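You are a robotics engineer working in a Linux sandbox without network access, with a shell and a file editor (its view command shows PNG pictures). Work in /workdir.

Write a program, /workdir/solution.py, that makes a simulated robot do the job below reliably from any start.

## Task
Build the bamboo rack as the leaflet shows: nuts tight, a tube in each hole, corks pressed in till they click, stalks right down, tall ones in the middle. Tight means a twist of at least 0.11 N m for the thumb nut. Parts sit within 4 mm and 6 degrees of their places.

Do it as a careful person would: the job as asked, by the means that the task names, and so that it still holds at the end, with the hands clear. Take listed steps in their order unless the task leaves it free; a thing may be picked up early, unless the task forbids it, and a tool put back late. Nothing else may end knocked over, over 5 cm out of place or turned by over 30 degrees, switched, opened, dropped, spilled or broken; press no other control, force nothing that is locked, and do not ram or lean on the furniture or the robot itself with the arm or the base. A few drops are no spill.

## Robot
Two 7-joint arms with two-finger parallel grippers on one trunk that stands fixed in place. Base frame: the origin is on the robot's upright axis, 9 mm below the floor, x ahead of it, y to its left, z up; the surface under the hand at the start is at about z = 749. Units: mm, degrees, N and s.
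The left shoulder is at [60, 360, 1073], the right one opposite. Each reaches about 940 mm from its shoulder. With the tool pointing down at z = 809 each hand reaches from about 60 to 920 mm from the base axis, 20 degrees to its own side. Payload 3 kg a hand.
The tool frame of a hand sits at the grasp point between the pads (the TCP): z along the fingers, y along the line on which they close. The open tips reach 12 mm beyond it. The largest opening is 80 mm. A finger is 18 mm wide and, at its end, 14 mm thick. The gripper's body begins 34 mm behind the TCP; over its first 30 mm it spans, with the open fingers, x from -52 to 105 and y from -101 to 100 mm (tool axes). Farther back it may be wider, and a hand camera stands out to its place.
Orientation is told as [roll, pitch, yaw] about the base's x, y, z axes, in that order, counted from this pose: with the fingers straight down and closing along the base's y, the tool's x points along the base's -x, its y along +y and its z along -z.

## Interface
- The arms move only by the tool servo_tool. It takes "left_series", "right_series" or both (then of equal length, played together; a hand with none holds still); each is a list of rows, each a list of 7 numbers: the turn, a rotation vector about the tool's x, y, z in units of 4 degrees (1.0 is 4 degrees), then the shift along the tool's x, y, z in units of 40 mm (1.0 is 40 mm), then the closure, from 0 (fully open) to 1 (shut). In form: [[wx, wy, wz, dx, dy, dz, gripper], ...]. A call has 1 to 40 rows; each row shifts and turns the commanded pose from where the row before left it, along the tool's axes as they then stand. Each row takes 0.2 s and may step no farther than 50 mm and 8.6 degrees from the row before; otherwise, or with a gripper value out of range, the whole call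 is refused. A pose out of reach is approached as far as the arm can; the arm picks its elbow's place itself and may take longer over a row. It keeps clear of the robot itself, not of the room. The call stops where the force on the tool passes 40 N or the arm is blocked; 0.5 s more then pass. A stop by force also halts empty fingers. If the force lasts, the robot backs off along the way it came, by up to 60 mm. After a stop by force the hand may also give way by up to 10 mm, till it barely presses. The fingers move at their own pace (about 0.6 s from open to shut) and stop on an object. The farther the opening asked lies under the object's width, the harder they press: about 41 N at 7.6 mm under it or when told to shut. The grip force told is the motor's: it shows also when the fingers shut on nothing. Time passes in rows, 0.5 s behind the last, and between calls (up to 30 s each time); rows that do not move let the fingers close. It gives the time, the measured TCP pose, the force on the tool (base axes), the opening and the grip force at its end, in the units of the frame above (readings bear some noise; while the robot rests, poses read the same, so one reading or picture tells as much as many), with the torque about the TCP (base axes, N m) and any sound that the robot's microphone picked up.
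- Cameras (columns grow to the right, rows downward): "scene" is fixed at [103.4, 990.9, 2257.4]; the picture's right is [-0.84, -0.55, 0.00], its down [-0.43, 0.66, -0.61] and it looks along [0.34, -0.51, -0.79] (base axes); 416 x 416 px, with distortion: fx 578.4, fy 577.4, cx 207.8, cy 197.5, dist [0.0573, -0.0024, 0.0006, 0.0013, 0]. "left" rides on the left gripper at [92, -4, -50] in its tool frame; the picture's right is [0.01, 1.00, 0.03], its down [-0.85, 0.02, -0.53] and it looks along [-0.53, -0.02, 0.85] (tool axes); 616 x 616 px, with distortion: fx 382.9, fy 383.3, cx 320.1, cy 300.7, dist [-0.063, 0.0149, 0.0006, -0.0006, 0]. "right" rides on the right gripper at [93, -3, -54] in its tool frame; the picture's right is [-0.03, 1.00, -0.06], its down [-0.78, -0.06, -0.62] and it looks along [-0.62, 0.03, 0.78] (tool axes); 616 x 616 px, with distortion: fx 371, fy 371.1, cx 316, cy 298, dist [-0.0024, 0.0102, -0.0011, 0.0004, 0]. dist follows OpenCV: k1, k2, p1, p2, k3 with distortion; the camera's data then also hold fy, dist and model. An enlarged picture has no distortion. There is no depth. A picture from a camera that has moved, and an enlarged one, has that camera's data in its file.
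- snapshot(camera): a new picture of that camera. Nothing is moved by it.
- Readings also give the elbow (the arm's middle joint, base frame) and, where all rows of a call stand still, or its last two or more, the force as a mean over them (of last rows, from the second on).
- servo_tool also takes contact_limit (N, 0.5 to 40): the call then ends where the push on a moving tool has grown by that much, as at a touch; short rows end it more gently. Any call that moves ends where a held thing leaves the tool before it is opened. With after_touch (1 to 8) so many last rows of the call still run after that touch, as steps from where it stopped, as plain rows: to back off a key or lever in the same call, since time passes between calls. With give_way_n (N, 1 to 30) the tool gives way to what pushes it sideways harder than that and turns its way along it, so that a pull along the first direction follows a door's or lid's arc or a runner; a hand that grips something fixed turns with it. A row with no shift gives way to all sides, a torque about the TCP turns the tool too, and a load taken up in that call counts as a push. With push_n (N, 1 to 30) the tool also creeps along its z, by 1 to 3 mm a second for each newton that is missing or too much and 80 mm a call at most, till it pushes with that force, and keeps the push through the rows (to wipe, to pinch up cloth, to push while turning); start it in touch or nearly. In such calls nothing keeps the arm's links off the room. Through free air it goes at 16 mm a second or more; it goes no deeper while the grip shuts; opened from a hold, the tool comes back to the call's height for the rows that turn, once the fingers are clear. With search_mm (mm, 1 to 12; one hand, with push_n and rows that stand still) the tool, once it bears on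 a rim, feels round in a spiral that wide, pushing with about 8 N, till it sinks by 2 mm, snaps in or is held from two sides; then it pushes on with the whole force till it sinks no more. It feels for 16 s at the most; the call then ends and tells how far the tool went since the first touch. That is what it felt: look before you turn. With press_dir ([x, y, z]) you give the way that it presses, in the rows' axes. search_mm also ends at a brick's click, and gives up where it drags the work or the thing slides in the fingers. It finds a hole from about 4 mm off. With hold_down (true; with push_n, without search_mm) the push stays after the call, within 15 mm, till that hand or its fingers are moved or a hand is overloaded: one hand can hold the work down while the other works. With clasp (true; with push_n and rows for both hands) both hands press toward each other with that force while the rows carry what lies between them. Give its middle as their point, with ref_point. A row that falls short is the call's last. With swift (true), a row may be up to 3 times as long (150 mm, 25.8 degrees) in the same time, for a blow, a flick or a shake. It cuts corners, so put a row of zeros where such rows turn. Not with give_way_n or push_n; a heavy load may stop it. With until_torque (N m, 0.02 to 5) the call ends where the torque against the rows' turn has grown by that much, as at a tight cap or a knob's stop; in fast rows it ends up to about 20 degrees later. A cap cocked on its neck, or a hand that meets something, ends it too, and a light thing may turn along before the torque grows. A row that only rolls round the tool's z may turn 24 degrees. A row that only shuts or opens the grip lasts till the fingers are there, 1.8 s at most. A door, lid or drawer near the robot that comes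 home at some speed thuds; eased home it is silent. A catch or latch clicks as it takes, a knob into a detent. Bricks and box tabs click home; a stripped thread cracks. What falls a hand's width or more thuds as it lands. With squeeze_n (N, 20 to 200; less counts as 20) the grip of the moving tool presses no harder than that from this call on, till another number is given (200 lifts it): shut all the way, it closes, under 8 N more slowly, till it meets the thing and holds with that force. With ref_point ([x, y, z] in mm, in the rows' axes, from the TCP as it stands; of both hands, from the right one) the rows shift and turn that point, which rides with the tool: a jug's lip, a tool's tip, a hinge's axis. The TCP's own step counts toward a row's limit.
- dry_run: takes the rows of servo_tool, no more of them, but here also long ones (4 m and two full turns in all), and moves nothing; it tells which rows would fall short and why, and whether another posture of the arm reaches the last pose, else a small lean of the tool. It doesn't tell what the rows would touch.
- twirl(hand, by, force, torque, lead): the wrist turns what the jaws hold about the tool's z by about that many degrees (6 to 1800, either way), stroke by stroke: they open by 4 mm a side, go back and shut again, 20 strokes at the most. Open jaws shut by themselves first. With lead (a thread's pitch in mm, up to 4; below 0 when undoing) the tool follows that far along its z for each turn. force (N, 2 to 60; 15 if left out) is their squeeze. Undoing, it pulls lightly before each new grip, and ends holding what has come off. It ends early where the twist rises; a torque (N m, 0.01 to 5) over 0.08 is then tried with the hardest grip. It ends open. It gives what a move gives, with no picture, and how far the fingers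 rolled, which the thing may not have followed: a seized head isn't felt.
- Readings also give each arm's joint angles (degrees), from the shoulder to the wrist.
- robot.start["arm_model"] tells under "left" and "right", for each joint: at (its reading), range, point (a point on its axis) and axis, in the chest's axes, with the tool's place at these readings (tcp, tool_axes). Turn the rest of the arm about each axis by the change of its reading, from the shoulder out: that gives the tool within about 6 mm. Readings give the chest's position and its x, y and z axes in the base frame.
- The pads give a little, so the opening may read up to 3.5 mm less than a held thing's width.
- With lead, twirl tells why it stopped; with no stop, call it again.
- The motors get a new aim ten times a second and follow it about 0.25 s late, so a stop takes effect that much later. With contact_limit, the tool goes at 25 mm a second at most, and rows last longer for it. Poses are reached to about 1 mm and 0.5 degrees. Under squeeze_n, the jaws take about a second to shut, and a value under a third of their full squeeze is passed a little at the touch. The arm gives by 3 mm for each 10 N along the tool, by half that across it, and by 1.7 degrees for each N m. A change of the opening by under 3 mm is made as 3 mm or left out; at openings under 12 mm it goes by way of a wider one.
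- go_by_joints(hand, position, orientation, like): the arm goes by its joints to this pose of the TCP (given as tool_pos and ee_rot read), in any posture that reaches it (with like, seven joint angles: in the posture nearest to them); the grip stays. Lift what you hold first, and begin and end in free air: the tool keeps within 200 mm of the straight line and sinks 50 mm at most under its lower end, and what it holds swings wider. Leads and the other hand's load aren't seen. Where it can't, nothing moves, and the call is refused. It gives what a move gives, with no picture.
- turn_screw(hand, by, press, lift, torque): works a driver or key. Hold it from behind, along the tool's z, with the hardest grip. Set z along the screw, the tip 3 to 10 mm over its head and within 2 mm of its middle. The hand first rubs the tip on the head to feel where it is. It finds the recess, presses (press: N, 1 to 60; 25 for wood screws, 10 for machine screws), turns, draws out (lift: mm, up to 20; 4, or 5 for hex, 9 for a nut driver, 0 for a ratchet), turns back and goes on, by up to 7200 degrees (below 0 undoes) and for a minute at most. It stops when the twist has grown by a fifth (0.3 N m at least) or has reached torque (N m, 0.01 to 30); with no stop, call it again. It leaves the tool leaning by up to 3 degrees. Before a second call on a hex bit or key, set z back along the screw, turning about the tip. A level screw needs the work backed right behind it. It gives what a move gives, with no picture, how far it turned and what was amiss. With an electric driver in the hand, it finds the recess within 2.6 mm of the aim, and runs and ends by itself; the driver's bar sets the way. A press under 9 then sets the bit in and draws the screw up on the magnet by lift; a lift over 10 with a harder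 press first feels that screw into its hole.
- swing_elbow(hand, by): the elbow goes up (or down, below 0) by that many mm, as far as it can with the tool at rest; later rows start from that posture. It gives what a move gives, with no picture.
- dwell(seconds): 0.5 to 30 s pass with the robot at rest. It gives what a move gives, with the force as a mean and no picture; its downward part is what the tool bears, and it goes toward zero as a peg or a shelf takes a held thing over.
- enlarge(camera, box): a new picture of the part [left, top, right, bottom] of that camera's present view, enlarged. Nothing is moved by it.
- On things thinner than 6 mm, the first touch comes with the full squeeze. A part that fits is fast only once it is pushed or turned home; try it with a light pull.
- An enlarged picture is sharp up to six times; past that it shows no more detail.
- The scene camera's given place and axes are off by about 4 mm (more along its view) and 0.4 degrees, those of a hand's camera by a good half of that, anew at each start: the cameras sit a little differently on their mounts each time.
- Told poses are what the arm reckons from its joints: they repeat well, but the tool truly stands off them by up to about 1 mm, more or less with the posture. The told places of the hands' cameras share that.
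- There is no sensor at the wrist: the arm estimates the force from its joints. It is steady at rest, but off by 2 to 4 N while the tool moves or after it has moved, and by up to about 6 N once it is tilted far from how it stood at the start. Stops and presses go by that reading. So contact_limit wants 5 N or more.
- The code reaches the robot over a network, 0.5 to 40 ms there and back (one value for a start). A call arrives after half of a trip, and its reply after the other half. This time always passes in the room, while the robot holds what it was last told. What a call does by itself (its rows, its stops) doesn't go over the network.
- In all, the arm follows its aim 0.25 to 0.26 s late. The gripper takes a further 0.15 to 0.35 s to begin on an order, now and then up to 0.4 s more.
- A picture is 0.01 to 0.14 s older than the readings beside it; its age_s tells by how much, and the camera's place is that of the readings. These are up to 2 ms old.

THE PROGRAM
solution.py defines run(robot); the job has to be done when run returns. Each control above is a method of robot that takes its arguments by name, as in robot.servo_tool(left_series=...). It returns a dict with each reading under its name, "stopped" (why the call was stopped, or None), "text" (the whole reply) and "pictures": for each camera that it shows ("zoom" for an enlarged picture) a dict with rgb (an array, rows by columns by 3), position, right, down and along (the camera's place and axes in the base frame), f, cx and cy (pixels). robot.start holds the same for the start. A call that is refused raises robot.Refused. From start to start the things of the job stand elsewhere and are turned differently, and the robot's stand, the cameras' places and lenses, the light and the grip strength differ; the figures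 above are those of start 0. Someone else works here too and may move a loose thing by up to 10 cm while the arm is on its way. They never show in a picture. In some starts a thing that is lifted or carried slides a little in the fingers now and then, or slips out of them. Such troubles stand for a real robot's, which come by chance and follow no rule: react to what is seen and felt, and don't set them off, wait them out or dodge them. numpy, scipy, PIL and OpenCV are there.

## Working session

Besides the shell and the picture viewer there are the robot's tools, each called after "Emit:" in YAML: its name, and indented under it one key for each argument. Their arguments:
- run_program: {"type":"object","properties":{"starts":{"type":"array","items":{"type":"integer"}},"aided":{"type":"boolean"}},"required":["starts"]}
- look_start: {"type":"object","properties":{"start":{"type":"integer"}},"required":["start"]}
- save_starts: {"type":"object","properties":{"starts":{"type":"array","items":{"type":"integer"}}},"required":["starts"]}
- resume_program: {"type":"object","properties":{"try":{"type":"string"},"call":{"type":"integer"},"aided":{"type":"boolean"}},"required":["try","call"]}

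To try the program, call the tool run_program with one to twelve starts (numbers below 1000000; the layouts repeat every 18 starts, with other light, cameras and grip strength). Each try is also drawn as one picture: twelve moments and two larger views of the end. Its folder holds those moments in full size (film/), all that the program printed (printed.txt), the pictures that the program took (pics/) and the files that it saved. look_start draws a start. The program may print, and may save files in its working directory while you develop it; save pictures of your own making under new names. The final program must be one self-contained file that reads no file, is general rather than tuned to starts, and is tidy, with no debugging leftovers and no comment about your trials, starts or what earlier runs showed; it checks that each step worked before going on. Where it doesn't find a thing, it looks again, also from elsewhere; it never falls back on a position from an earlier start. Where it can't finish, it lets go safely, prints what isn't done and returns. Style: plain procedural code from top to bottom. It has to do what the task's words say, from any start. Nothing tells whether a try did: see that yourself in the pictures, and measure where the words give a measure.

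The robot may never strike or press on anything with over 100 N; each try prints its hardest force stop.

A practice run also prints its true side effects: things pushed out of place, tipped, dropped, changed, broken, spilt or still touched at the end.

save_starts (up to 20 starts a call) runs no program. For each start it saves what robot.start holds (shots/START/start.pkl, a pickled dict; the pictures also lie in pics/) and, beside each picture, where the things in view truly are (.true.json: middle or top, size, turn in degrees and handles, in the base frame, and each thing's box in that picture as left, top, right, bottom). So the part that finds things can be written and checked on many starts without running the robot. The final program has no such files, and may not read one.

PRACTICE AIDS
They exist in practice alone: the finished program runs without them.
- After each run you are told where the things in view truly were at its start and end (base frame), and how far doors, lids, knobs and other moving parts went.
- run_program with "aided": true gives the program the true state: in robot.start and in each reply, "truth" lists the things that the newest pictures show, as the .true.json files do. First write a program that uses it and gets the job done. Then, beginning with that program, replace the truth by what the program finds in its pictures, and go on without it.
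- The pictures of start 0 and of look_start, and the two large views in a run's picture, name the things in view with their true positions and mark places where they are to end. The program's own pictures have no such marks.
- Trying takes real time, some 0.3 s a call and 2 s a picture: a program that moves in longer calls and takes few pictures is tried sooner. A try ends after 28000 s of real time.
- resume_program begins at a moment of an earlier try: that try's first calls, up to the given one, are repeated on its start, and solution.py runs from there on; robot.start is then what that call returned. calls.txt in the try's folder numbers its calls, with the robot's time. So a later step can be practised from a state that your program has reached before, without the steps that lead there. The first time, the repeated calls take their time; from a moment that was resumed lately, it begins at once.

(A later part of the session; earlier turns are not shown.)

```bash
cd /workdir/dev; wc src/*.py
```

```text
   209   1381   8844 src/10_head.py
   127    902   6398 src/20_shapes.py
   126    760   6030 src/30_arm.py
   215   1628  12626 src/40_view.py
   369   2847  21334 src/50_find.py
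   503   3570  26980 src/60_plan.py
   313   1971  16069 src/70_moves.py
   425   2511  20744 src/80_steps.py
  2287  15570 119025 total
```

```bash
cd /workdir/dev; cat src/10_head.py src/60_plan.py
```

```text
"""Builds the bamboo rack: sleeves, rail, thumb nuts, tubes, corks and stalks, in the leaflet's order.

The hand cameras calibrate themselves on a survey of the table. Things are found by matching
their outlines to the edges in several pictures. One hand carries a part while the other watches
it from the side, so that it is lined up with its seat before it goes in.

Lengths are in mm and angles in degrees. A pose is a 4 x 4 matrix in the base frame.
"""
from collections import Counter
from contextlib import suppress
from functools import cache
from itertools import combinations, islice, permutations, product
from math import hypot
from types import SimpleNamespace as Record

import cv2
import numpy as np
from scipy.spatial import cKDTree
from scipy.spatial.distance import cdist
from scipy.spatial.transform import Rotation

HANDS = ("left", "right")
OTHER = {"left": "right", "right": "left"}
SIDE = {"left": 1, "right": -1}
X_AXIS, Y_AXIS, UP = np.eye(3)

# The kit at its nominal size. The origin of a thing is the middle of its foot.
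HOLES = (-75, -25, 25, 75)
RODS = (-112.5, 112.5)
BASE_TOP, POCKET_FLOOR, RAIL_FOOT, RAIL_TOP, ROD_TOP = 21.0, 12.0, 69.0, 77.5, 89.6
TUBE_LENGTH, TUBE_FLOOR, CORK_PLUG, CORK_LENGTH = 96.2, 4.4, 8.8, 20.0
TUBE_TOP = POCKET_FLOOR + TUBE_LENGTH
LEDGES = (BASE_TOP, RAIL_TOP, TUBE_TOP)
MAT = 7.6
STEM = {"short stalk": 133.5, "tall stalk": 167.0}
LEAVES = 41.0
# The tilts at which the small parts can rest: on end, toppled, and leaning on something.
ON_END = {"sleeve": (0,), "nut": (0, 180), "cork": (0, 180)}
TOPPLED = {"sleeve": (90,), "nut": (90,), "cork": (90, 61)}
LEANING = {"sleeve": (30, 50, 70), "nut": (30, 60, 120, 150), "cork": (25, 120, 155)}
# Brightness and two hues as weights of red, green and blue.
COLOUR_AXES = np.float32([[0.33, 0.34, 0.33], [-0.9, 0.9, 0], [-0.35, -0.35, 0.7]])
# The colours of stalks and glass and of brass and cork, as weights of the logarithms of red, green and blue.
GREEN, WARM = np.float32([[-0.78, 1, -0.22], [1, -0.3, -0.7]])
STALK_TINT, TUBE_TINT = 0.18, 0.07
HOLDER = {"tube": "tube holder", "short stalk": "stalk holder", "tall stalk": "stalk holder"}

# Solids as (is round, middle x, middle y, half x, half y, lowest z, highest z).
SOLIDS = {
    "base": [(False, 0, 0, 130, 41, 1.5, BASE_TOP)] + [(True, x, 0, 2.87, 2.87, BASE_TOP, ROD_TOP - 1) for x in RODS],
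    "rail": [(False, 0, 0, 124.15, 21.15, 0, 8.5)],
    "sleeve": [(True, 0, 0, 6.7, 6.7, 0.4, 47.6)],
    "nut": [(True, 0, 0, 10.15, 10.15, 4.2, 12.3), (True, 0, 0, 6.05, 6.05, 0.3, 4.2)],
    "tube": [(True, 0, 0, 13.45, 13.45, 1.5, TUBE_LENGTH)],
    "cork": [(True, 0, 0, 14.4, 14.4, CORK_PLUG, 19.5), (True, 0, 0, 10.1, 10.1, 1.0, CORK_PLUG)],
    "short stalk": [(True, 0, 0, 5.55, 5.55, 0.3, STEM["short stalk"])],
    "tall stalk": [(True, 0, 0, 5.55, 5.55, 0.3, STEM["tall stalk"])],
    "stalk holder": [(True, 0, 0, 11.25, 11.25, 0, 38.5)],
    "tube holder": [(True, 0, 0, 19.3, 19.3, 0, 14)],
    "mat": [(False, 0, 0, 125.1, 130, 0, MAT - 0.6), (False, 0, 0, 120.3, 125.3, 0, MAT)],
    "blocks": [(False, x, -15, 5.5, 20, 0, 17.5) for x in (-50, 50)],
    "pegs": [(True, x, -87, 6, 6, 0, 24.5) for x in (-34, 34)],
    "hole": [],
}
# Further circles that show on a thing, as (middle x, z, radius).
CIRCLES = {
    "base": [(x, BASE_TOP, 14.6) for x in HOLES],
    "rail": [(x, 8.5, 14.3) for x in HOLES] + [(x, 8.5, 3.65) for x in RODS],
    "sleeve": [(0, 0.2, 3.6), (0, 47.8, 3.6)],
    "nut": [(0, 0.2, 3.1), (0, 12.4, 3.1)],
    "tube": [(0, TUBE_LENGTH, 10.8)],
    "cork": [(0, 0, 6.4), (0, CORK_LENGTH, 8.1)],
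    "short stalk": [(0, 22 + 33.3 * k, 5.9) for k in range(4)],
    "tall stalk": [(0, 22 + 33.3 * k, 5.9) for k in range(5)],
    "stalk holder": [(0, 38.5, 6.3)],
    "tube holder": [(0, 14, 14)],
    "hole": [(0, 0, 14.5)],
}

# The leaflet's steps as (kind, x and z of its foot on the base).
STEPS = ([("sleeve", x, BASE_TOP) for x in RODS] + [("rail", 0, RAIL_FOOT)] + [("nut", x, RAIL_TOP) for x in RODS]
         + [("tube", x, POCKET_FLOOR) for x in HOLES] + [("cork", x, TUBE_TOP - CORK_PLUG) for x in HOLES]
         + [("tall stalk" if abs(x) < 50 else "short stalk", x, POCKET_FLOOR + TUBE_FLOOR) for x in (-75, 75, -25, 25)])
# The height at which the foot of a part meets the rack.
ENTRY = {"sleeve": ROD_TOP, "rail": ROD_TOP, "nut": ROD_TOP, "tube": RAIL_TOP, "cork": TUBE_TOP,
         **dict.fromkeys(STEM, TUBE_TOP - CORK_PLUG + CORK_LENGTH)}
HOVER = 12.0
# How far above its place a part comes to rest until it is screwed down or pressed in.
PROUD = {"nut": 5.8, "cork": 2.0}
# The thread's pitch, and the twist (N m) to be felt: the 0.11 that is asked and a margin for the reading's error.
PITCH, TWIST = 1.0, 0.15
# The way of a cork into its tube, as (tilt, shift toward the low side, shift across, depth of the low side).
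DIP = ((14, -2.6, 0, -1), (14, -2.6, 0, 3.5), (14, 0, 0, 4), (14, 0.4, 1.5, 4.5), (14, 0.4, 1.5, 4.5),
       (14, 0.7, -1.5, 5), (14, 0.7, -1.5, 5), (14, 1, 1.5, 5.4), (14, 1, 1.5, 5.4),
       (12, 1.4, -1, 5.7), (5, 1.8, 0, 5.8), (0, 0.3, 0, 5.8))
# The part that takes another in, where that is not the base.
HOST = {"tube": "rail", "cork": "tube", **dict.fromkeys(STEM, "cork")}

# How far the pads' middle and the fingertips lie ahead of the TCP; half the side of a pad; a fingertip's thickness.
PAD_AHEAD, TIP, PAD_HALF, FINGER = 3.2, 12.0, 8.8, 12.5
# Long parts are held at these heights, the best first.
GRIP_HEIGHTS = {"sleeve": (39, 24), "tube": (84, 48, 22, 12),
                "short stalk": (119, 85, 45), "tall stalk": (122, 152, 137, 90, 50)}
# How far a part is lifted out of its place, and how far it may be dragged where the jaws cannot get round it.
LIFT, DRAGS = 48, (45, 90, 150)
# Places, as (back along the tool, up), that a hand passes on its way to and from a grip.
APPROACH = 55
SWEEP = ((0, 0), (0, 12), (12, 0), (0, 26), (26, 0), (0, 42), (42, 0), (0, 60), (0, 85),
         (APPROACH, 0), (APPROACH, 35), (APPROACH, 70))
# Views of each half of the table as (outward shift of the aim, outward azimuth, elevation, distance).
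SURVEY = ((-290, 0, 58, 400), (-200, -20, 82, 400), (0, 60, 55, 420),
          (0, 0, 52, 430), (50, 0, 85, 400), (0, -85, 58, 410))

# So many tries are made with one grip; after so many moves that bring the job no further, the program gives up.
TRIES, PATIENCE = 4, 18

# What the program knows at present; run() fills it.
now = Record()


class Setback(Exception):
    """A step did not work out."""


# ---------------------------------------------------------------- poses

def unit(v):
    return v / np.maximum(np.linalg.norm(v, axis=-1, keepdims=True), 1e-9)


def turn(axis, degrees):
    return Rotation.from_rotvec(unit(np.asarray(axis, float)) * np.radians(degrees)).as_matrix()


def turn_onto(a, b):
    """The least rotation that takes direction a to direction b."""
    axis = np.cross(a, b)
    if np.linalg.norm(axis) < 1e-9:
        axis = np.cross(a, X_AXIS if abs(a[0]) < 0.9 else Y_AXIS)
    return turn(axis, angle_between(a, b))


def angle_between(a, b):
    return np.degrees(np.arctan2(np.linalg.norm(np.cross(a, b)), np.dot(a, b)))


def heading(v):
    return np.degrees(np.arctan2(v[1], v[0]))


def pose_of(position, axes=np.eye(3)):
    pose = np.eye(4)
    pose[:3, :3], pose[:3, 3] = axes, position
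    return pose


def shifted(pose, by):
    return pose_of(pose[:3, 3] + by, pose[:3, :3])


def at_height(pose, z):
    return pose_of([*pose[:2, 3], z], pose[:3, :3])


def inverse(pose):
    return pose_of(-pose[:3, 3] @ pose[:3, :3], pose[:3, :3].T)


def to_world(pose, points):
    return np.asarray(points) @ pose[:3, :3].T + pose[:3, 3]


def to_local(pose, points):
    return (np.asarray(points) - pose[:3, 3]) @ pose[:3, :3]


def tool_axes(roll=0.0, pitch=0.0, yaw=0.0):
    return Rotation.from_euler("xyz", [roll, pitch, yaw], degrees=True).as_matrix() @ np.diag([-1.0, 1.0, -1.0])


def orientation_of(pose):
    """Roll, pitch and yaw of a tool's pose."""
    axes = pose[:3, :3] @ tool_axes()
    yaw = heading(axes[:, 0])
    axes = turn(UP, -yaw) @ axes
    return np.array([heading([axes[1, 1], -axes[1, 2]]), heading([axes[0, 0], -axes[2, 0]]), yaw]).tolist()


def difference(pose, goal):
    """Shift and rotation vector (radians) that lead from one pose to another."""
    return np.r_[goal[:3, 3] - pose[:3, 3], Rotation.from_matrix(goal[:3, :3] @ pose[:3, :3].T).as_rotvec()]


def advanced(pose, step):
    return pose_of(pose[:3, 3] + step[:3], Rotation.from_rotvec(step[3:]).as_matrix() @ pose[:3, :3])


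def tilt(pose):
    return angle_between(pose[:3, 2], UP)


def grid(*ranges):
    return np.stack(np.meshgrid(*ranges, indexing="ij"), -1).reshape(-1, len(ranges)).astype(float)


def span(reach, step):
    return np.arange(-int(reach / step), int(reach / step) + 1) * step


# ---------------------------------------------------------------- planning

def rack():
    return [now.base] + [thing(kind, now.base.pose @ pose) for (kind, _, _), pose in now.mounted.items()]


def on_base(x, z):
    return pose_of(now.scale * np.array([x, 0, z]))


def host_of(step):
    return next((other for other in now.mounted if other[0] == HOST.get(step[0]) and other[1] in (0, step[1])), None)


def entry_of(step):
    """The pose of a part whose foot is just meeting the rack."""
    host = host_of(step)
    offset = now.mounted[host] @ inverse(on_base(*host[1:])) if host else np.eye(4)
    return now.base.pose @ offset @ on_base(step[1], ENTRY[step[0]])


def mouths(step):
    """The points at which a part first meets the rack."""
    return to_world(entry_of(step), [[now.scale * x, 0, 0] for x in (RODS if step[0] == "rail" else (0,))])


def all_but(*bodies):
    return [body for body in (*now.scenery, *now.parts, *rack()) if all(body is not other for other in bodies)]


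def obstacles(*without):
    return [with_leaves(body) for body in all_but(*without)] + now.rests


def load_of(hand):
    return now.held if now.held and now.held.hand == hand else None


def held_part():
    return thing(now.held.kind, tool(now.held.hand) @ now.held.pose)


def arm_bodies(hand, pose, angles):
    _, _, _, elbow, wrist, _, _ = kinematics(hand, angles[None])[1][0]
    forearm = make_body("hand", pose_of(wrist, turn_onto(UP, unit(elbow - wrist))), [(True, 0, 0, 75, 75, -60, 440)])
    return [gripper(pose, opening(hand)), forearm]


@cache
def hand_skin():
    """Points on the shut hand, the gap that each needs, and the way in which it moves as the jaws open."""
    solids = gripper(np.eye(4), 0.01).solids
    parts = [(surface(solids[:2], 3.5), 1.0, 0.5), (surface(solids[2:6], 5), 2.0, 0.5),
             (surface(solids[6:], 12), 7.0, 0)]
    return (np.vstack([points for points, _, _ in parts]),
            np.concatenate([np.full(len(points), gap) for points, gap, _ in parts]),
            np.vstack([np.sign(points) * Y_AXIS * share for points, _, share in parts]))


def arm_skin(hand, pose, angles, width, load=None):
    """Points on a hand, its forearm and what it holds, and the gap that each needs."""
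    points, gaps, opens = hand_skin()
    _, _, _, elbow, wrist, _, _ = kinematics(hand, angles[None])[1][0]
    held = np.zeros((0, 3))
    if load:
        held = to_world(load.pose, surface(with_leaves(thing(load.kind, load.pose)).solids, 8))
    points = to_world(pose, np.vstack([points + width * opens, held]))
    return np.vstack([points, np.linspace(wrist, elbow, 6)]), np.r_[gaps, np.zeros(len(held)), np.full(6, 80)]


def rooms_from(points, gaps, bodies, enough):
    """By how much the points clear each body, beyond the gaps that they need; at most what is enough."""
    rooms = np.array(np.broadcast_to(enough, len(bodies)), float)
    if bodies:
        middles = np.array([body.pose[:3, 3] + body.ball[0] * body.pose[:3, 2] for body in bodies])
        radii = np.array([body.ball[1] for body in bodies]) + np.maximum(rooms, 0)
        near = cdist(middles, points) < radii[:, None] + gaps
        for k in np.flatnonzero(near.any(1)):
            rooms[k] = min(rooms[k], (distance_to(bodies[k], points[near[k]]) - gaps[near[k]]).min())
    return rooms


def clearance(points, gaps, bodies, enough):
    return rooms_from(points, gaps, bodies, enough).min(initial=enough)


def grips(kind):
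    """The ways to hold a thing: the tool's pose in the thing's frame, the width between the pads, and a cost."""
    def grip(pad_middle, lean, width, cost, yaw=0):
        axes = tool_axes(0, lean, yaw)
        pose = pose_of(pad_middle - PAD_AHEAD * axes[:, 2], axes)
        return Record(pose=pose, lean=lean, width=width, aligns=kind in GRIP_HEIGHTS, cost=cost)

    def extent(lean):
        return PAD_HALF * (abs(np.cos(np.radians(lean))) + abs(np.sin(np.radians(lean))))

    size, width = now.scale, 2 * thing(kind, np.eye(4)).solids[0][4]
    if kind == "base":
        return [grip([x * size, side * 26.2 * size, POCKET_FLOOR * size + 1.5 + extent(lean)],
                     lean, 29.5 * size, abs(x) / 10 + abs(lean) / 4)
                for x, side, lean in product(HOLES, (-1, 1), (0, -10, 10))]
    if kind == "rail":
        by_edges = [grip([x, 0, z], lean, width, abs(x) / 12 + abs(lean) / 10 + (z > 5))
                    for x, lean in product(span(50, 12.5), (0, -12, 12)) for z in (4.2, extent(lean) + 1.5)]
        by_holes = [grip([x * size, 0, extent(0) + z], 0, 24.5 * size, 3 + z + abs(x) / 12, yaw=90)
                    for x, z in product((0, -50, 50), (1.5, 4))]
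        return by_edges + by_holes
    ways = []
    for lean in (*span(90, 15), -110, 110, -135, 135):
        if kind in ("nut", "cork"):
            from_above = extent(lean) + (2.5 if kind == "nut" else 9.5)
            heights = [from_above if abs(lean) <= 90 else length_of(kind) - extent(lean) - 1.5]
        else:
            heights = size * np.array(GRIP_HEIGHTS[kind])
        shallow = extent(lean) - min(width / 2 - 1.2, 5)
        for (rank, height), out in product(enumerate(heights), (0, shallow / 2, shallow) if abs(lean) >= 45 else (0,)):
            cost = rank + out / 5 + abs(lean) / (12 if kind in PROUD else 90) + 0.7 * (lean % 90 > 0)
            way = grip([np.sign(lean) * out, 0, height], lean, width, cost)
            points, gaps, _ = hand_skin()
            if distance_to(with_leaves(thing(kind, np.eye(4))), to_world(way.pose, points[gaps > 2])).min() > 2:
                ways.append(way)
    return ways


def end_grips(kind):
    """The ways to hold a small part by its ends, to take it out of a place where the jaws cannot get round it."""
    length, axes = length_of(kind), np.c_[Y_AXIS, UP, X_AXIS]
    return [Record(pose=pose_of([-PAD_AHEAD - out, aside, length / 2], axes), lean=90, width=length, aligns=True,
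                   cost=8 + (out + abs(aside)) / 2)
            for out, aside in product((3.5, 7), (0, -4.5, 4.5)) if kind in ON_END]


def same_poses(body):
    """The poses in which a body would look just as it does."""
    if body.kind in ("base", "rail"):
< truncated lines 345-440 >
... put.best.cost + getattr(put.body, "onward", 0)
            if cost < dearest:
                dearest, best = cost, Record(hand=pick.hand, grip=pick.way, pick=pick.best, put=put.best, cost=cost)
    return best


def floor_room(points, *without):
    """How far places lie from everything that stands on the table, from the mats' rims and from the table's edge."""
    places = points.reshape(-1, 3) * [1, 1, 0]
    room = to_local(now.table_edge, places)[:, 0] + 10
    for body in obstacles(*without):
        if body.kind == "mat":
            rim = (abs(to_local(body.pose, places)[:, :2]) - body.solids[0][3:5]).max(1)
            room = np.minimum(room, 5 * abs(rim) - 60)
        else:
            room = np.minimum(room, distance_to(body, places + UP * (now.table + 15)))
    return room.reshape(points.shape[:-1])


def overturned(part):
    return part.kind in PROUD and tilt(part.pose) > 105


def free_spots(part, shunned=()):
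    """The part at free places that suit one arm or both, upright or lying, and well away from the shunned things.

    A nut or cork that is upside down is tilted just so far that it topples onto its side when it is let go.
    """
    places = grid(np.arange(440, 800, 20), now.middle + span(400, 20), [0])
    for body in shunned:
        places = places[distance_to(body, places + UP * now.table) > 160]
    left, right = (np.maximum(0, abs(np.hypot(*(places - shoulder(hand)).T[:2]) - 600) - 60) / 30 for hand in HANDS)
    leans = (87,) if part.kind in STEM else (0,) if part.kind == "rail" else (110,) if overturned(part) else (0, 90)
    skin, spots = surface(with_leaves(part).solids, 40), []
    for lean in leans:
        for yaw in range(0, 360, 30) if lean or part.kind == "rail" else (0,):
            pose = at_rest(part.kind, lean, yaw)
            room = floor_room(places[:, None] + to_world(pose, skin), part).min(1)
            costs = np.where(room > 15, np.maximum(0, 60 - room) / 10 + lean / 15, np.inf)
            for k in {(costs + strain).argmin() for strain in (left + right, left + right / 10, right + left / 10)}:
                spot = thing(part.kind, shifted(pose, places[k] + UP * support_at(places[k])))
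                spots.append(Record(**vars(spot), cost=costs[k] + (left[k] + right[k]) / 3, hover=25))
    return [spot for spot in spots if np.isfinite(spot.cost)]


def rack_strain(pose):
    """How badly the base would stand for the arms; infinite if neither can turn a nut on one of its rods."""
    rods = to_world(pose, [[x * now.scale, 0, 0] for x in RODS])
    left, right = (np.linalg.norm((rods - shoulder(hand))[:, :2], axis=1) for hand in HANDS)
    farthest = np.minimum(left, right).max()
    strain = (np.clip((right.max() - 745) / 12, 0, 4) + np.clip((left.max() - 780) / 20, 0, 4)
              + max(0, farthest - 745) / 12)
    brink = max(0, 100 - to_local(now.table_edge, rods)[:, 0].min()) / 30
    return strain + brink if farthest < 775 else np.inf


def plan_base():
    """The way to slide the base to where the arms reach all of it, or None if it is best left where it is."""
    start, skin, options = now.base.pose, surface(now.base.solids[:1], 12), []
    for x, y, yaw in grid(np.arange(-240, 20, 15), span(150, 15), span(90, 10)):
        step = np.array([x, y, 0, 0, 0, np.radians(yaw)])
        options.append((rack_strain(advanced(start, step)) + 1.5 + hypot(x, y) / 80 + abs(yaw) / 50, step))
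    around, targets = [body for body in obstacles(now.base) if all(body.kind != kind for kind, _, _ in now.mounted)], []
    for cost, step in sorted(options, key=lambda option: option[0]):
        if cost >= rack_strain(start) or len(targets) == 6:
            break
        swept = np.vstack([to_world(advanced(start, share * step), skin) for share in np.linspace(0, 1, 9)[1:]])
        gaps = np.repeat(np.linspace(2, 14, 8), len(skin))
        if to_local(now.table_edge, swept)[:, 0].min() > 0 and clearance(swept, gaps, around, 0) >= 0:
            swept = [body for x in RODS for body in in_twirl((advanced(start, step) @ on_base(x, 0))[:3, 3])]
            targets.append(Record(**vars(thing("base", advanced(start, step))), cost=cost + 3 * len(swept)))
    return plan_transfer([now.base], targets, grips("base"))


def plan_mounting(parts, seats, gone=()):
    """The easiest way to take one of the parts straight to one of the seats, or None."""
    best = None
    for kind in dict.fromkeys(seat.kind for seat in seats):
        ways = [way for way in grips(kind) if abs(way.lean) <= 90]
        of_kind = ([body for body in bodies if body.kind == kind] for bodies in (parts, seats))
        best = plan_transfer(*of_kind, ways, gone, best.cost if best else 60) or best
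    return best


def plan_relay(parts, seats, gone=(), shunned=()):
    """The way to set one of the parts down where it can be taken better, or None."""
    def onward(spot):
        plan = plan_mounting([spot], seats, [part, *gone])
        if plan:
            return max(0, plan.cost - 26) / 2
        return 15 if tilt(spot.pose) > 5 and plan_transfer([spot], upright, ways, [part, *gone]) else np.inf

    for part in parts:
        spots, ways = free_spots(part, shunned), grips(part.kind) + end_grips(part.kind)
        upright = [spot for spot in spots if tilt(spot.pose) < 5]
        if plan := plan_transfer([part], spots, ways, gone, 100, onward if seats and not overturned(part) else None):
            return plan
    return None


def can_take(part, around):
    return any(easiest(stance, around).cost < 40 for hand in HANDS for stance in stances(hand, part, grips(part.kind)))


def stays_clear(points, gaps, way, around):
    """Whether points get no nearer to anything than they may, or already are, as they move a way."""
    shares = np.linspace(0, 1, int(np.linalg.norm(way) / 9) + 1)
    rooms = np.array([rooms_from(points + share * way, gaps, around, 0) for share in shares])
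    return (rooms - rooms[0]).min() > -1


def touches(part, skin, around):
    """The easiest ways to set the shut fingertips on top of a low part, as pairs of a hand and its pose."""
    leaning = [tool_axes(roll, lean) for roll, lean in product(span(28, 14), span(60, 15))]
    ways = [Record(pose=pose_of(axes @ (np.sign(axes[2].round(3)) * [PAD_HALF, FINGER, TIP]), axes), width=0)
            for axes in leaning]
    found = []
    for share in (0.5, 0.12, 0.88) if part.kind in HOLDER else (0.5,):
        point = to_world(part.pose, UP * share * max(solid[-1] for solid in part.solids))
        crest = skin[np.hypot(*(skin - point).T[:2]) < 6, 2].max(initial=point[2])
        top = Record(pose=at_height(pose_of(point), crest), kind="hole", cost=8 * abs(share - 0.5))
        found += [(hand, easiest(stance, around)) for hand in HANDS for stance in stances(hand, top, ways)
                  if crest < now.table + 45]
    return sorted([pair for pair in found if pair[1].cost < np.inf], key=lambda pair: pair[1].cost)[:24]


def drags(part):
    """The ways to draw a part over the table with the fingertips on top of it, the best first."""
    skin, around, plans = to_world(part.pose, surface(part.solids, 4)), obstacles(part), []
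    pulls = [way * turn(UP, heading(part.pose[:3, 2]) + azimuth)[:, 0]
             for way, azimuth in product(DRAGS, range(0, 360, 20))]
    pulls = [pull for pull in pulls if stays_clear(skin, np.zeros(len(skin)), pull, around)
             and to_local(now.table_edge, middle_of(part) + pull)[0] > 30]
    for (hand, touch), pull in product(touches(part, skin, around), pulls):
        (angles,), (awkward,) = postures(hand, shifted(touch.pose, pull))
        if awkward < np.inf and stays_clear(*arm_skin(hand, touch.pose, angles, 0), pull, around):
            rolling = np.linalg.norm(np.cross(unit(pull), part.pose[:3, 2]))
            room = np.minimum(floor_room(skin + pull, part), 50).mean()
            cost = touch.cost + awkward + np.linalg.norm(pull) / 10 + 40 * rolling - room
            plans.append(Record(hand=hand, part=part, pose=touch.pose, pull=pull, cost=cost))
    return sorted(plans, key=lambda plan: plan.cost)


def plan_drag(parts):
    """The best way to draw one of the parts out of a tight place, if possible to where it can be taken; or None."""
    plans, tried = [plan for part in parts for plan in drags(part)], []
    for plan in plans:
        if all(plan.pull is not pull for pull in tried):
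            tried.append(plan.pull)
            if can_take(thing(plan.part.kind, shifted(plan.part.pose, 0.8 * plan.pull)), obstacles(plan.part)):
                return plan
    return plans[0] if plans else None


def parts_for(seats):
    return [part for part in now.parts if any(part.kind == seat.kind for seat in seats)]


def plan_step(seats):
    """What to do next toward filling the seats: mount a part, set one down elsewhere first, or clear the way to one."""
    parts = parts_for(seats)
    swept = [body for seat in seats if seat.kind == "nut" for body in in_twirl(seat.pose[:3, 3]) if body.kind in STEM]
    if swept and (plan := plan_relay(swept, [])):
        return plan
    for askew in (False, True):
        for part in parts:
            part.may_swing = askew and abs(tilt(part.pose) - 90) < 20
        chosen = [part for part in parts if part.may_swing == askew]
        plan = plan_mounting(chosen, seats) or plan_relay(chosen, seats)
        if plan:
            return plan
    pairs = sorted(product(parts, now.parts), key=lambda pair: distance_to(pair[0], axis_points(pair[1])).min())
    for part, other in pairs:
        if other is not part and distance_to(part, axis_points(other)).min() < 130:
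            helps = plan_mounting([part], seats, [other]) or plan_relay([part], seats, [other])
            if helps and (plan := plan_relay([other], [], shunned=[part])):
                return plan
    return None


def open_seats():
    """The parts of the leaflet's present step that are still to be mounted, each in its place, from left to right."""
    steps = [step for step in STEPS if step not in now.mounted]
    seats = [Record(**vars(thing(kind, now.base.pose @ on_base(x, z + PROUD.get(kind, 0)))), step=(kind, x, z))
             for kind, x, z in steps if z == steps[0][2]]
    seats.sort(key=lambda seat: -seat.pose[1, 3])
    for rank, seat in enumerate(seats):
        seat.cost, seat.hover = 4 * rank, entry_of(seat.step)[2, 3] - seat.pose[2, 3] + HOVER
    return seats


def ladder(hand, pose, angles, heights):
    """Poses above a pose at each of the heights, drawn in where the arm needs that, and their postures."""
    inward = unit((shoulder(hand) - pose[:3, 3]) * [1, 1, 0])
    rises, slants = np.maximum(0, heights - pose[2, 3]), np.linspace(0, 0.4, 6)
    poses = np.array([shifted(pose, rise * UP + slant * max(0, rise - 60) * inward)
                      for rise, slant in product(rises, slants)])
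    angles, awkward = solve(hand, poses, angles)
    chosen = (np.minimum(awkward, 20).reshape(len(rises), -1) + 4 * slants).argmin(1)
    chosen += len(slants) * np.arange(len(rises))
    return list(zip(poses[chosen], angles[chosen]))


def arc(hand, start, end):
    """Poses and postures, a row apart, as the joints turn from one pose and posture to another without a sag."""
    shares = np.linspace(0, 1, 121)[:, None]
    angles = start[1] + shares * (end[1] - start[1])
    poses = kinematics(hand, angles)[0]
    misfits = difference(poses[0], start[0]) * (1 - shares) + difference(poses[-1], end[0]) * shares
    poses[:, 2, 3] = np.maximum(poses[:, 2, 3], np.linspace(poses[0, 2, 3], poses[-1, 2, 3], len(poses)))
    steps = np.diff(poses, axis=0)
    effort = np.maximum(np.linalg.norm(steps[:, :3, 3], axis=1), 212 * np.linalg.norm(steps[:, :3, :3], axis=(1, 2)))
    marks = np.linspace(0, effort.sum(), int(effort.sum() / 36) + 1, endpoint=False)
    knots = np.r_[np.searchsorted(np.r_[0, effort.cumsum()], marks), len(steps)]
    angles = solve(hand, poses[knots], angles[knots])[0]
    return list(zip(map(advanced, kinematics(hand, angles)[0], misfits[knots]), angles))


def route(hand, goal, width):
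    """Poses and postures on the lowest way to a goal that keeps well clear of everything: up and across, then down."""
    start, load = tool(hand), load_of(hand)
    (posture,), (awkward,) = postures(hand, goal)
    if np.isinf(awkward):
        raise Setback("a place is out of reach")
    around = obstacles() + [make_body("table", pose_of(UP * now.table), [(False, 0, 0, 2000, 2000, -100, 0)])]
    lowest = min(start[2, 3], goal[2, 3])
    heights = np.arange(lowest, max(lowest + 1, now.table + 480), 25)
    up, down = ladder(hand, start, joints(hand), heights), ladder(hand, goal, posture, heights)
    tried = []
    for level in range(len(heights)):
        across = arc(hand, up[level], down[level])
        margins = [min(22, 14 * k, 14 * (len(across) - 1 - k)) for k in range(len(across))]
        lack = max([margin - clearance(*arm_skin(hand, pose, angles, width, load), around, margin)
                    for (pose, angles), margin in zip(across, margins) if margin], default=0)
        tried.append((lack, level, across))
        if lack <= 0:
            break
    lack, level, across = min(tried)
    note("route", lack, level, len(across)) if lack > 0 else None
    climb, descent = ([rung for rung in rungs[1:level + 1] if rung[0][2, 3] > end[2, 3]]
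                      for rungs, end in ((up, start), (down, goal)))
    return climb + across[1:], descent[-2::-1] + [(goal, posture)]


def plan_put(targets):
    """The easiest way to bring the held part to one of the targets as it lies in the fingers, or None."""
    grip = Record(pose=inverse(now.held.pose), width=now.held.width + 2)
    puts = [easiest(stance, obstacles()) for target in targets if target.kind == now.held.kind
            for stance in stances(now.held.hand, target, [grip])]
    return min([put for put in puts if put.cost < np.inf], key=lambda put: put.cost, default=None)


def in_twirl(rod):
    """The things that a hand would sweep as it twirls a nut on the rod."""
    disc = make_body("hand", pose_of([*rod[:2], now.table]), [(True, 0, 0, 130, 130, 115, 400)])
    return [body for body in (*now.scenery, *now.parts) if body.kind in ("leaflet", *STEM)
            and distance_to(disc, to_world(body.pose, surface(with_leaves(body).solids, 15))).min() < 0]


def view_pose(hand, point, azimuth, elevation, distance):
    """The tool's pose from which its camera looks at a point."""
    direction = turn(UP, azimuth) @ turn(Y_AXIS, elevation)[:, 0]
    axes = tool_axes(0, elevation - 60, azimuth)
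    return pose_of(point - distance * direction - axes @ now.camera[hand][:3, 3], axes)


def drawn_in(hand, pose):
    """The nearest pose toward the shoulder that the arm reaches with ease."""
    inward = unit((shoulder(hand) - pose[:3, 3]) * [1, 1, 0])
    poses = [shifted(pose, way * inward) for way in range(0, 400, 10)]
    return poses[np.argmin(np.maximum(postures(hand, poses)[1], 1) + np.arange(len(poses)) / 20)]
```

```bash
cd /workdir/dev; sed -n 130,235p src/60_plan.py; cat t32.py
```

```text
            for out, aside in product((3.5, 7), (0, -4.5, 4.5)) if kind in ON_END]


def same_poses(body):
    """The poses in which a body would look just as it does."""
    if body.kind in ("base", "rail"):
        spins = (0,) if body.kind == "base" else (0, 180)
        return np.array([body.pose @ pose_of(0, turn(UP, spin)) for spin in spins])
    pose = body.pose @ pose_of(0, turn(UP, heading(body.pose[2 if tilt(body.pose) > 5 else 0, :3])))
    ends = [pose, pose @ pose_of(UP * length_of("sleeve"), turn(Y_AXIS, 180))] if body.kind == "sleeve" else [pose]
    return np.array([end @ pose_of(0, turn(UP, spin)) for end in ends for spin in range(0, 360, 10)])


def crowding(hand, pose, angles, width, bodies):
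    """The cost of working with open jaws at a pose, coming along the tool and leaving upward; and how far to open."""
    mats = [body for body in bodies if body.kind == "mat"]
    bodies = [body for body in bodies if body.kind != "mat"]
    weights = np.array([0.02 if body.kind == "base" else 0.1 for body in bodies])
    best = np.inf, 0
    for play, cost in ((14, 0), (9, 0.7), (5, 2.5)):
        points, gaps = arm_skin(hand, pose, angles, width + play)
        heights = points[:, 2] - gaps + 0.8 - now.table
        sunk = np.maximum(0, MAT * now.scale - heights)
        coming = points - sunk[:, None] / max(-pose[2, 2], 0.3) * pose[:3, 2]
        low = np.vstack([points[sunk > 0], coming[sunk > 0]]) * [1, 1, 0] + UP * (now.table + 3)
        beside = min([distance_to(mat, low).min(initial=6) for mat in mats], default=6)
        if cost < best[0] and heights.min() > 0 and beside > 0.3 and width + play < 80:
            rooms = np.full(len(bodies), 8.0)
            for back, up in SWEEP:
                if rooms.min() > 0:
                    rooms = rooms_from(points - back * pose[:3, 2] + up * UP, gaps, bodies, rooms)
            if rooms.min() > 0:
                best = min(best, (cost + weights @ (8 - rooms) ** 2 + 0.15 * (6 - beside) ** 2, width + play))
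    return best


def stances(hand, body, ways):
    """For each way to hold a body: the tool's poses all round it, with the arm's posture and its cost.

    A thing that lies may also be taken askew, by a grip that swings it into line as the jaws close.
    Poses in which a grip has failed cost more, and after setbacks all costs are shuffled a little.
    """
    found = []
    for swing in (0, -20, 20, -40, 40) if getattr(body, "may_swing", False) else (0,):
        poses = same_poses(body)[None] @ np.array([way.pose for way in ways])[:, None]
        poses[..., :3, :3] = turn(UP, swing) @ poses[..., :3, :3]
        angles, costs = (values.reshape(*poses.shape[:2], -1) for values in postures(hand, poses))
        costs = (costs[..., 0] + abs(angles[..., 6]) / 120 + abs(angles[..., 4]) / 150 + 6 * abs(poses[..., 2, 1])
                 + 3 * np.maximum(0, SIDE[hand] * poses[..., 1, 2])
                 + np.linalg.norm(body.pose[:3, 3] - shoulder(hand)) / 100 + abs(swing) / 5 + getattr(body, "cost", 0))
        failures = sum((np.linalg.norm(poses[..., :3, 3] - pose[:3, 3], axis=-1) < 8)
                       & (abs(poses[..., :3, 1] @ pose[:3, 1]) > 0.95) for pose in now.failed_grips)
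        costs += 20 * failures ** 2 + now.chance.random((len(ways), 1)) * min(1.5 * now.setbacks, 8)
        slant = np.radians(abs(swing))
        found += [Record(hand=hand, body=body, way=way, poses=poses[k], angles=angles[k], costs=costs[k], best=None,
                         width=way.width / np.cos(slant) + 25 * np.tan(slant))
                  for k, way in enumerate(ways) if np.isfinite(costs[k]).any() and (not swing or way.aligns)]
    return found


def gateway(body, pose):
    """From where the tool comes to its pose at a body: from above at a place that is to be filled, else from behind."""
    return shifted(pose, UP * body.hover) if hasattr(body, "hover") else backed(pose, APPROACH)


def easiest(stance, around):
    """The easiest of a stance's poses among the bodies around it."""
    if stance.best is None:
        stance.best = Record(cost=np.inf)
        for k in np.argsort(stance.costs):
            if stance.costs[k] < stance.best.cost - 0.5:
                cost, width = crowding(stance.hand, stance.poses[k], stance.angles[k], stance.width, around)
                better = stance.costs[k] + cost < stance.best.cost
                if better and np.isfinite(postures(stance.hand, gateway(stance.body, stance.poses[k]))[1][0]):
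                    stance.best = Record(cost=stance.costs[k] + cost, pose=stance.poses[k],
                                         width=width, body=stance.body)
    return stance.best


def plan_transfer(parts, targets, ways, gone=(), dearest=60, onward=None):
    """The easiest way to take one of the parts to one of the targets in one grip, or None.

    onward gives the further cost of getting on from a target.
    """
    options, best = [], None
    for hand in HANDS:
        picks = [stance for part in parts for stance in stances(hand, part, ways)]
        if len(targets) > 6:
            picks = [pick for pick in picks if easiest(pick, obstacles(pick.body, *gone)).cost < dearest]
        usable = [way for way in ways if any(pick.way is way for pick in picks)]
        puts = [stance for target in targets if usable for stance in stances(hand, target, usable)]
        options += [(pick.way.cost + pick.costs.min() + put.costs.min(), pick, put)
                    for pick, put in product(picks, puts) if pick.way is put.way]
    for least, pick, put in sorted(options, key=lambda option: option[0]):
        limit, around = dearest - getattr(put.body, "onward", 0), [pick.body, *gone]
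        if least > limit - 0.5:
            continue
        cost = pick.way.cost + easiest(pick, obstacles(*around)).cost
        if cost + put.costs.min() < limit and cost + easiest(put, obstacles(*around)).cost < limit:
            if onward and not hasattr(put.body, "onward"):
                put.body.onward = onward(put.body)
            cost += put.best.cost + getattr(put.body, "onward", 0)
            if cost < dearest:
                dearest, best = cost, Record(hand=pick.hand, grip=pick.way, pick=pick.best, put=put.best, cost=cost)
    return best

"""Monte Carlo: the part about to be picked is moved by 30..100 mm; can it be taken?"""
exec(open('lib.py').read())
import re
rng=np.random.default_rng(int(sys.argv[1])); C=[]
for f in sorted(glob.glob('/workdir/runs/049*/log.txt')+glob.glob('/workdir/runs/051*/log.txt')):
    for m in re.finditer(r'#(\d+) plan ([a-z ]+) (?:left|right) lean.*?pick <\[([^\]]+)\]',open(f).read()):
        if m[2]!='rail': C.append((f.split('/')[-2],int(m[1]),m[2],np.array(m[3].split(),float)))
out=[]; T=Counter()
while len(out)<int(sys.argv[2]):
    run,n,kind,at=C[rng.integers(len(C))]; state(run,n); now.setbacks=0
    P=[p for p in now.parts if p.kind==kind]
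    if not P: continue
    part=min(P,key=lambda p:distance_to(p,at[None])[0])
    if kind in HOLDER and tilt(part.pose)<20 and min(distance_to(b,part.pose[None,:3,3]+UP*3)[0] for b in now.scenery if 'holder' in b.kind)<1: continue
    for _ in range(30):
        d=rng.uniform(30,100)*turn(UP,rng.uniform(0,360))[:,0]; new=thing(kind,shifted(part.pose,d)); skin=to_world(new.pose,surface(new.solids,4))
        if all(support_at(a)==support_at(a+d) for a in axis_points(part,4)) and to_local(now.table_edge,skin)[:,0].min()>10 and clearance(skin,np.zeros(len(skin)),[b for b in obstacles(part) if b.kind!='mat'],4)>=4: break
    else: continue
    now.parts=[p for p in now.parts if p is not part]+[new]; new.may_swing=abs(tilt(new.pose)-90)<20
    ok=any(easiest(s,obstacles(new)).cost<60 for hand in HANDS for s in stances(hand,new,grips(kind)+end_grips(kind)))
    key=kind.split()[-1]+(' lying' if tilt(new.pose)>20 else ''); T[key,bool(ok)]+=1
    out.append((run,n,kind,part.pose,new.pose,ok))
pickle.dump(out,open(f'/tmp/mc{sys.argv[1]}.pkl','wb')); print(sorted(T.items()))
```

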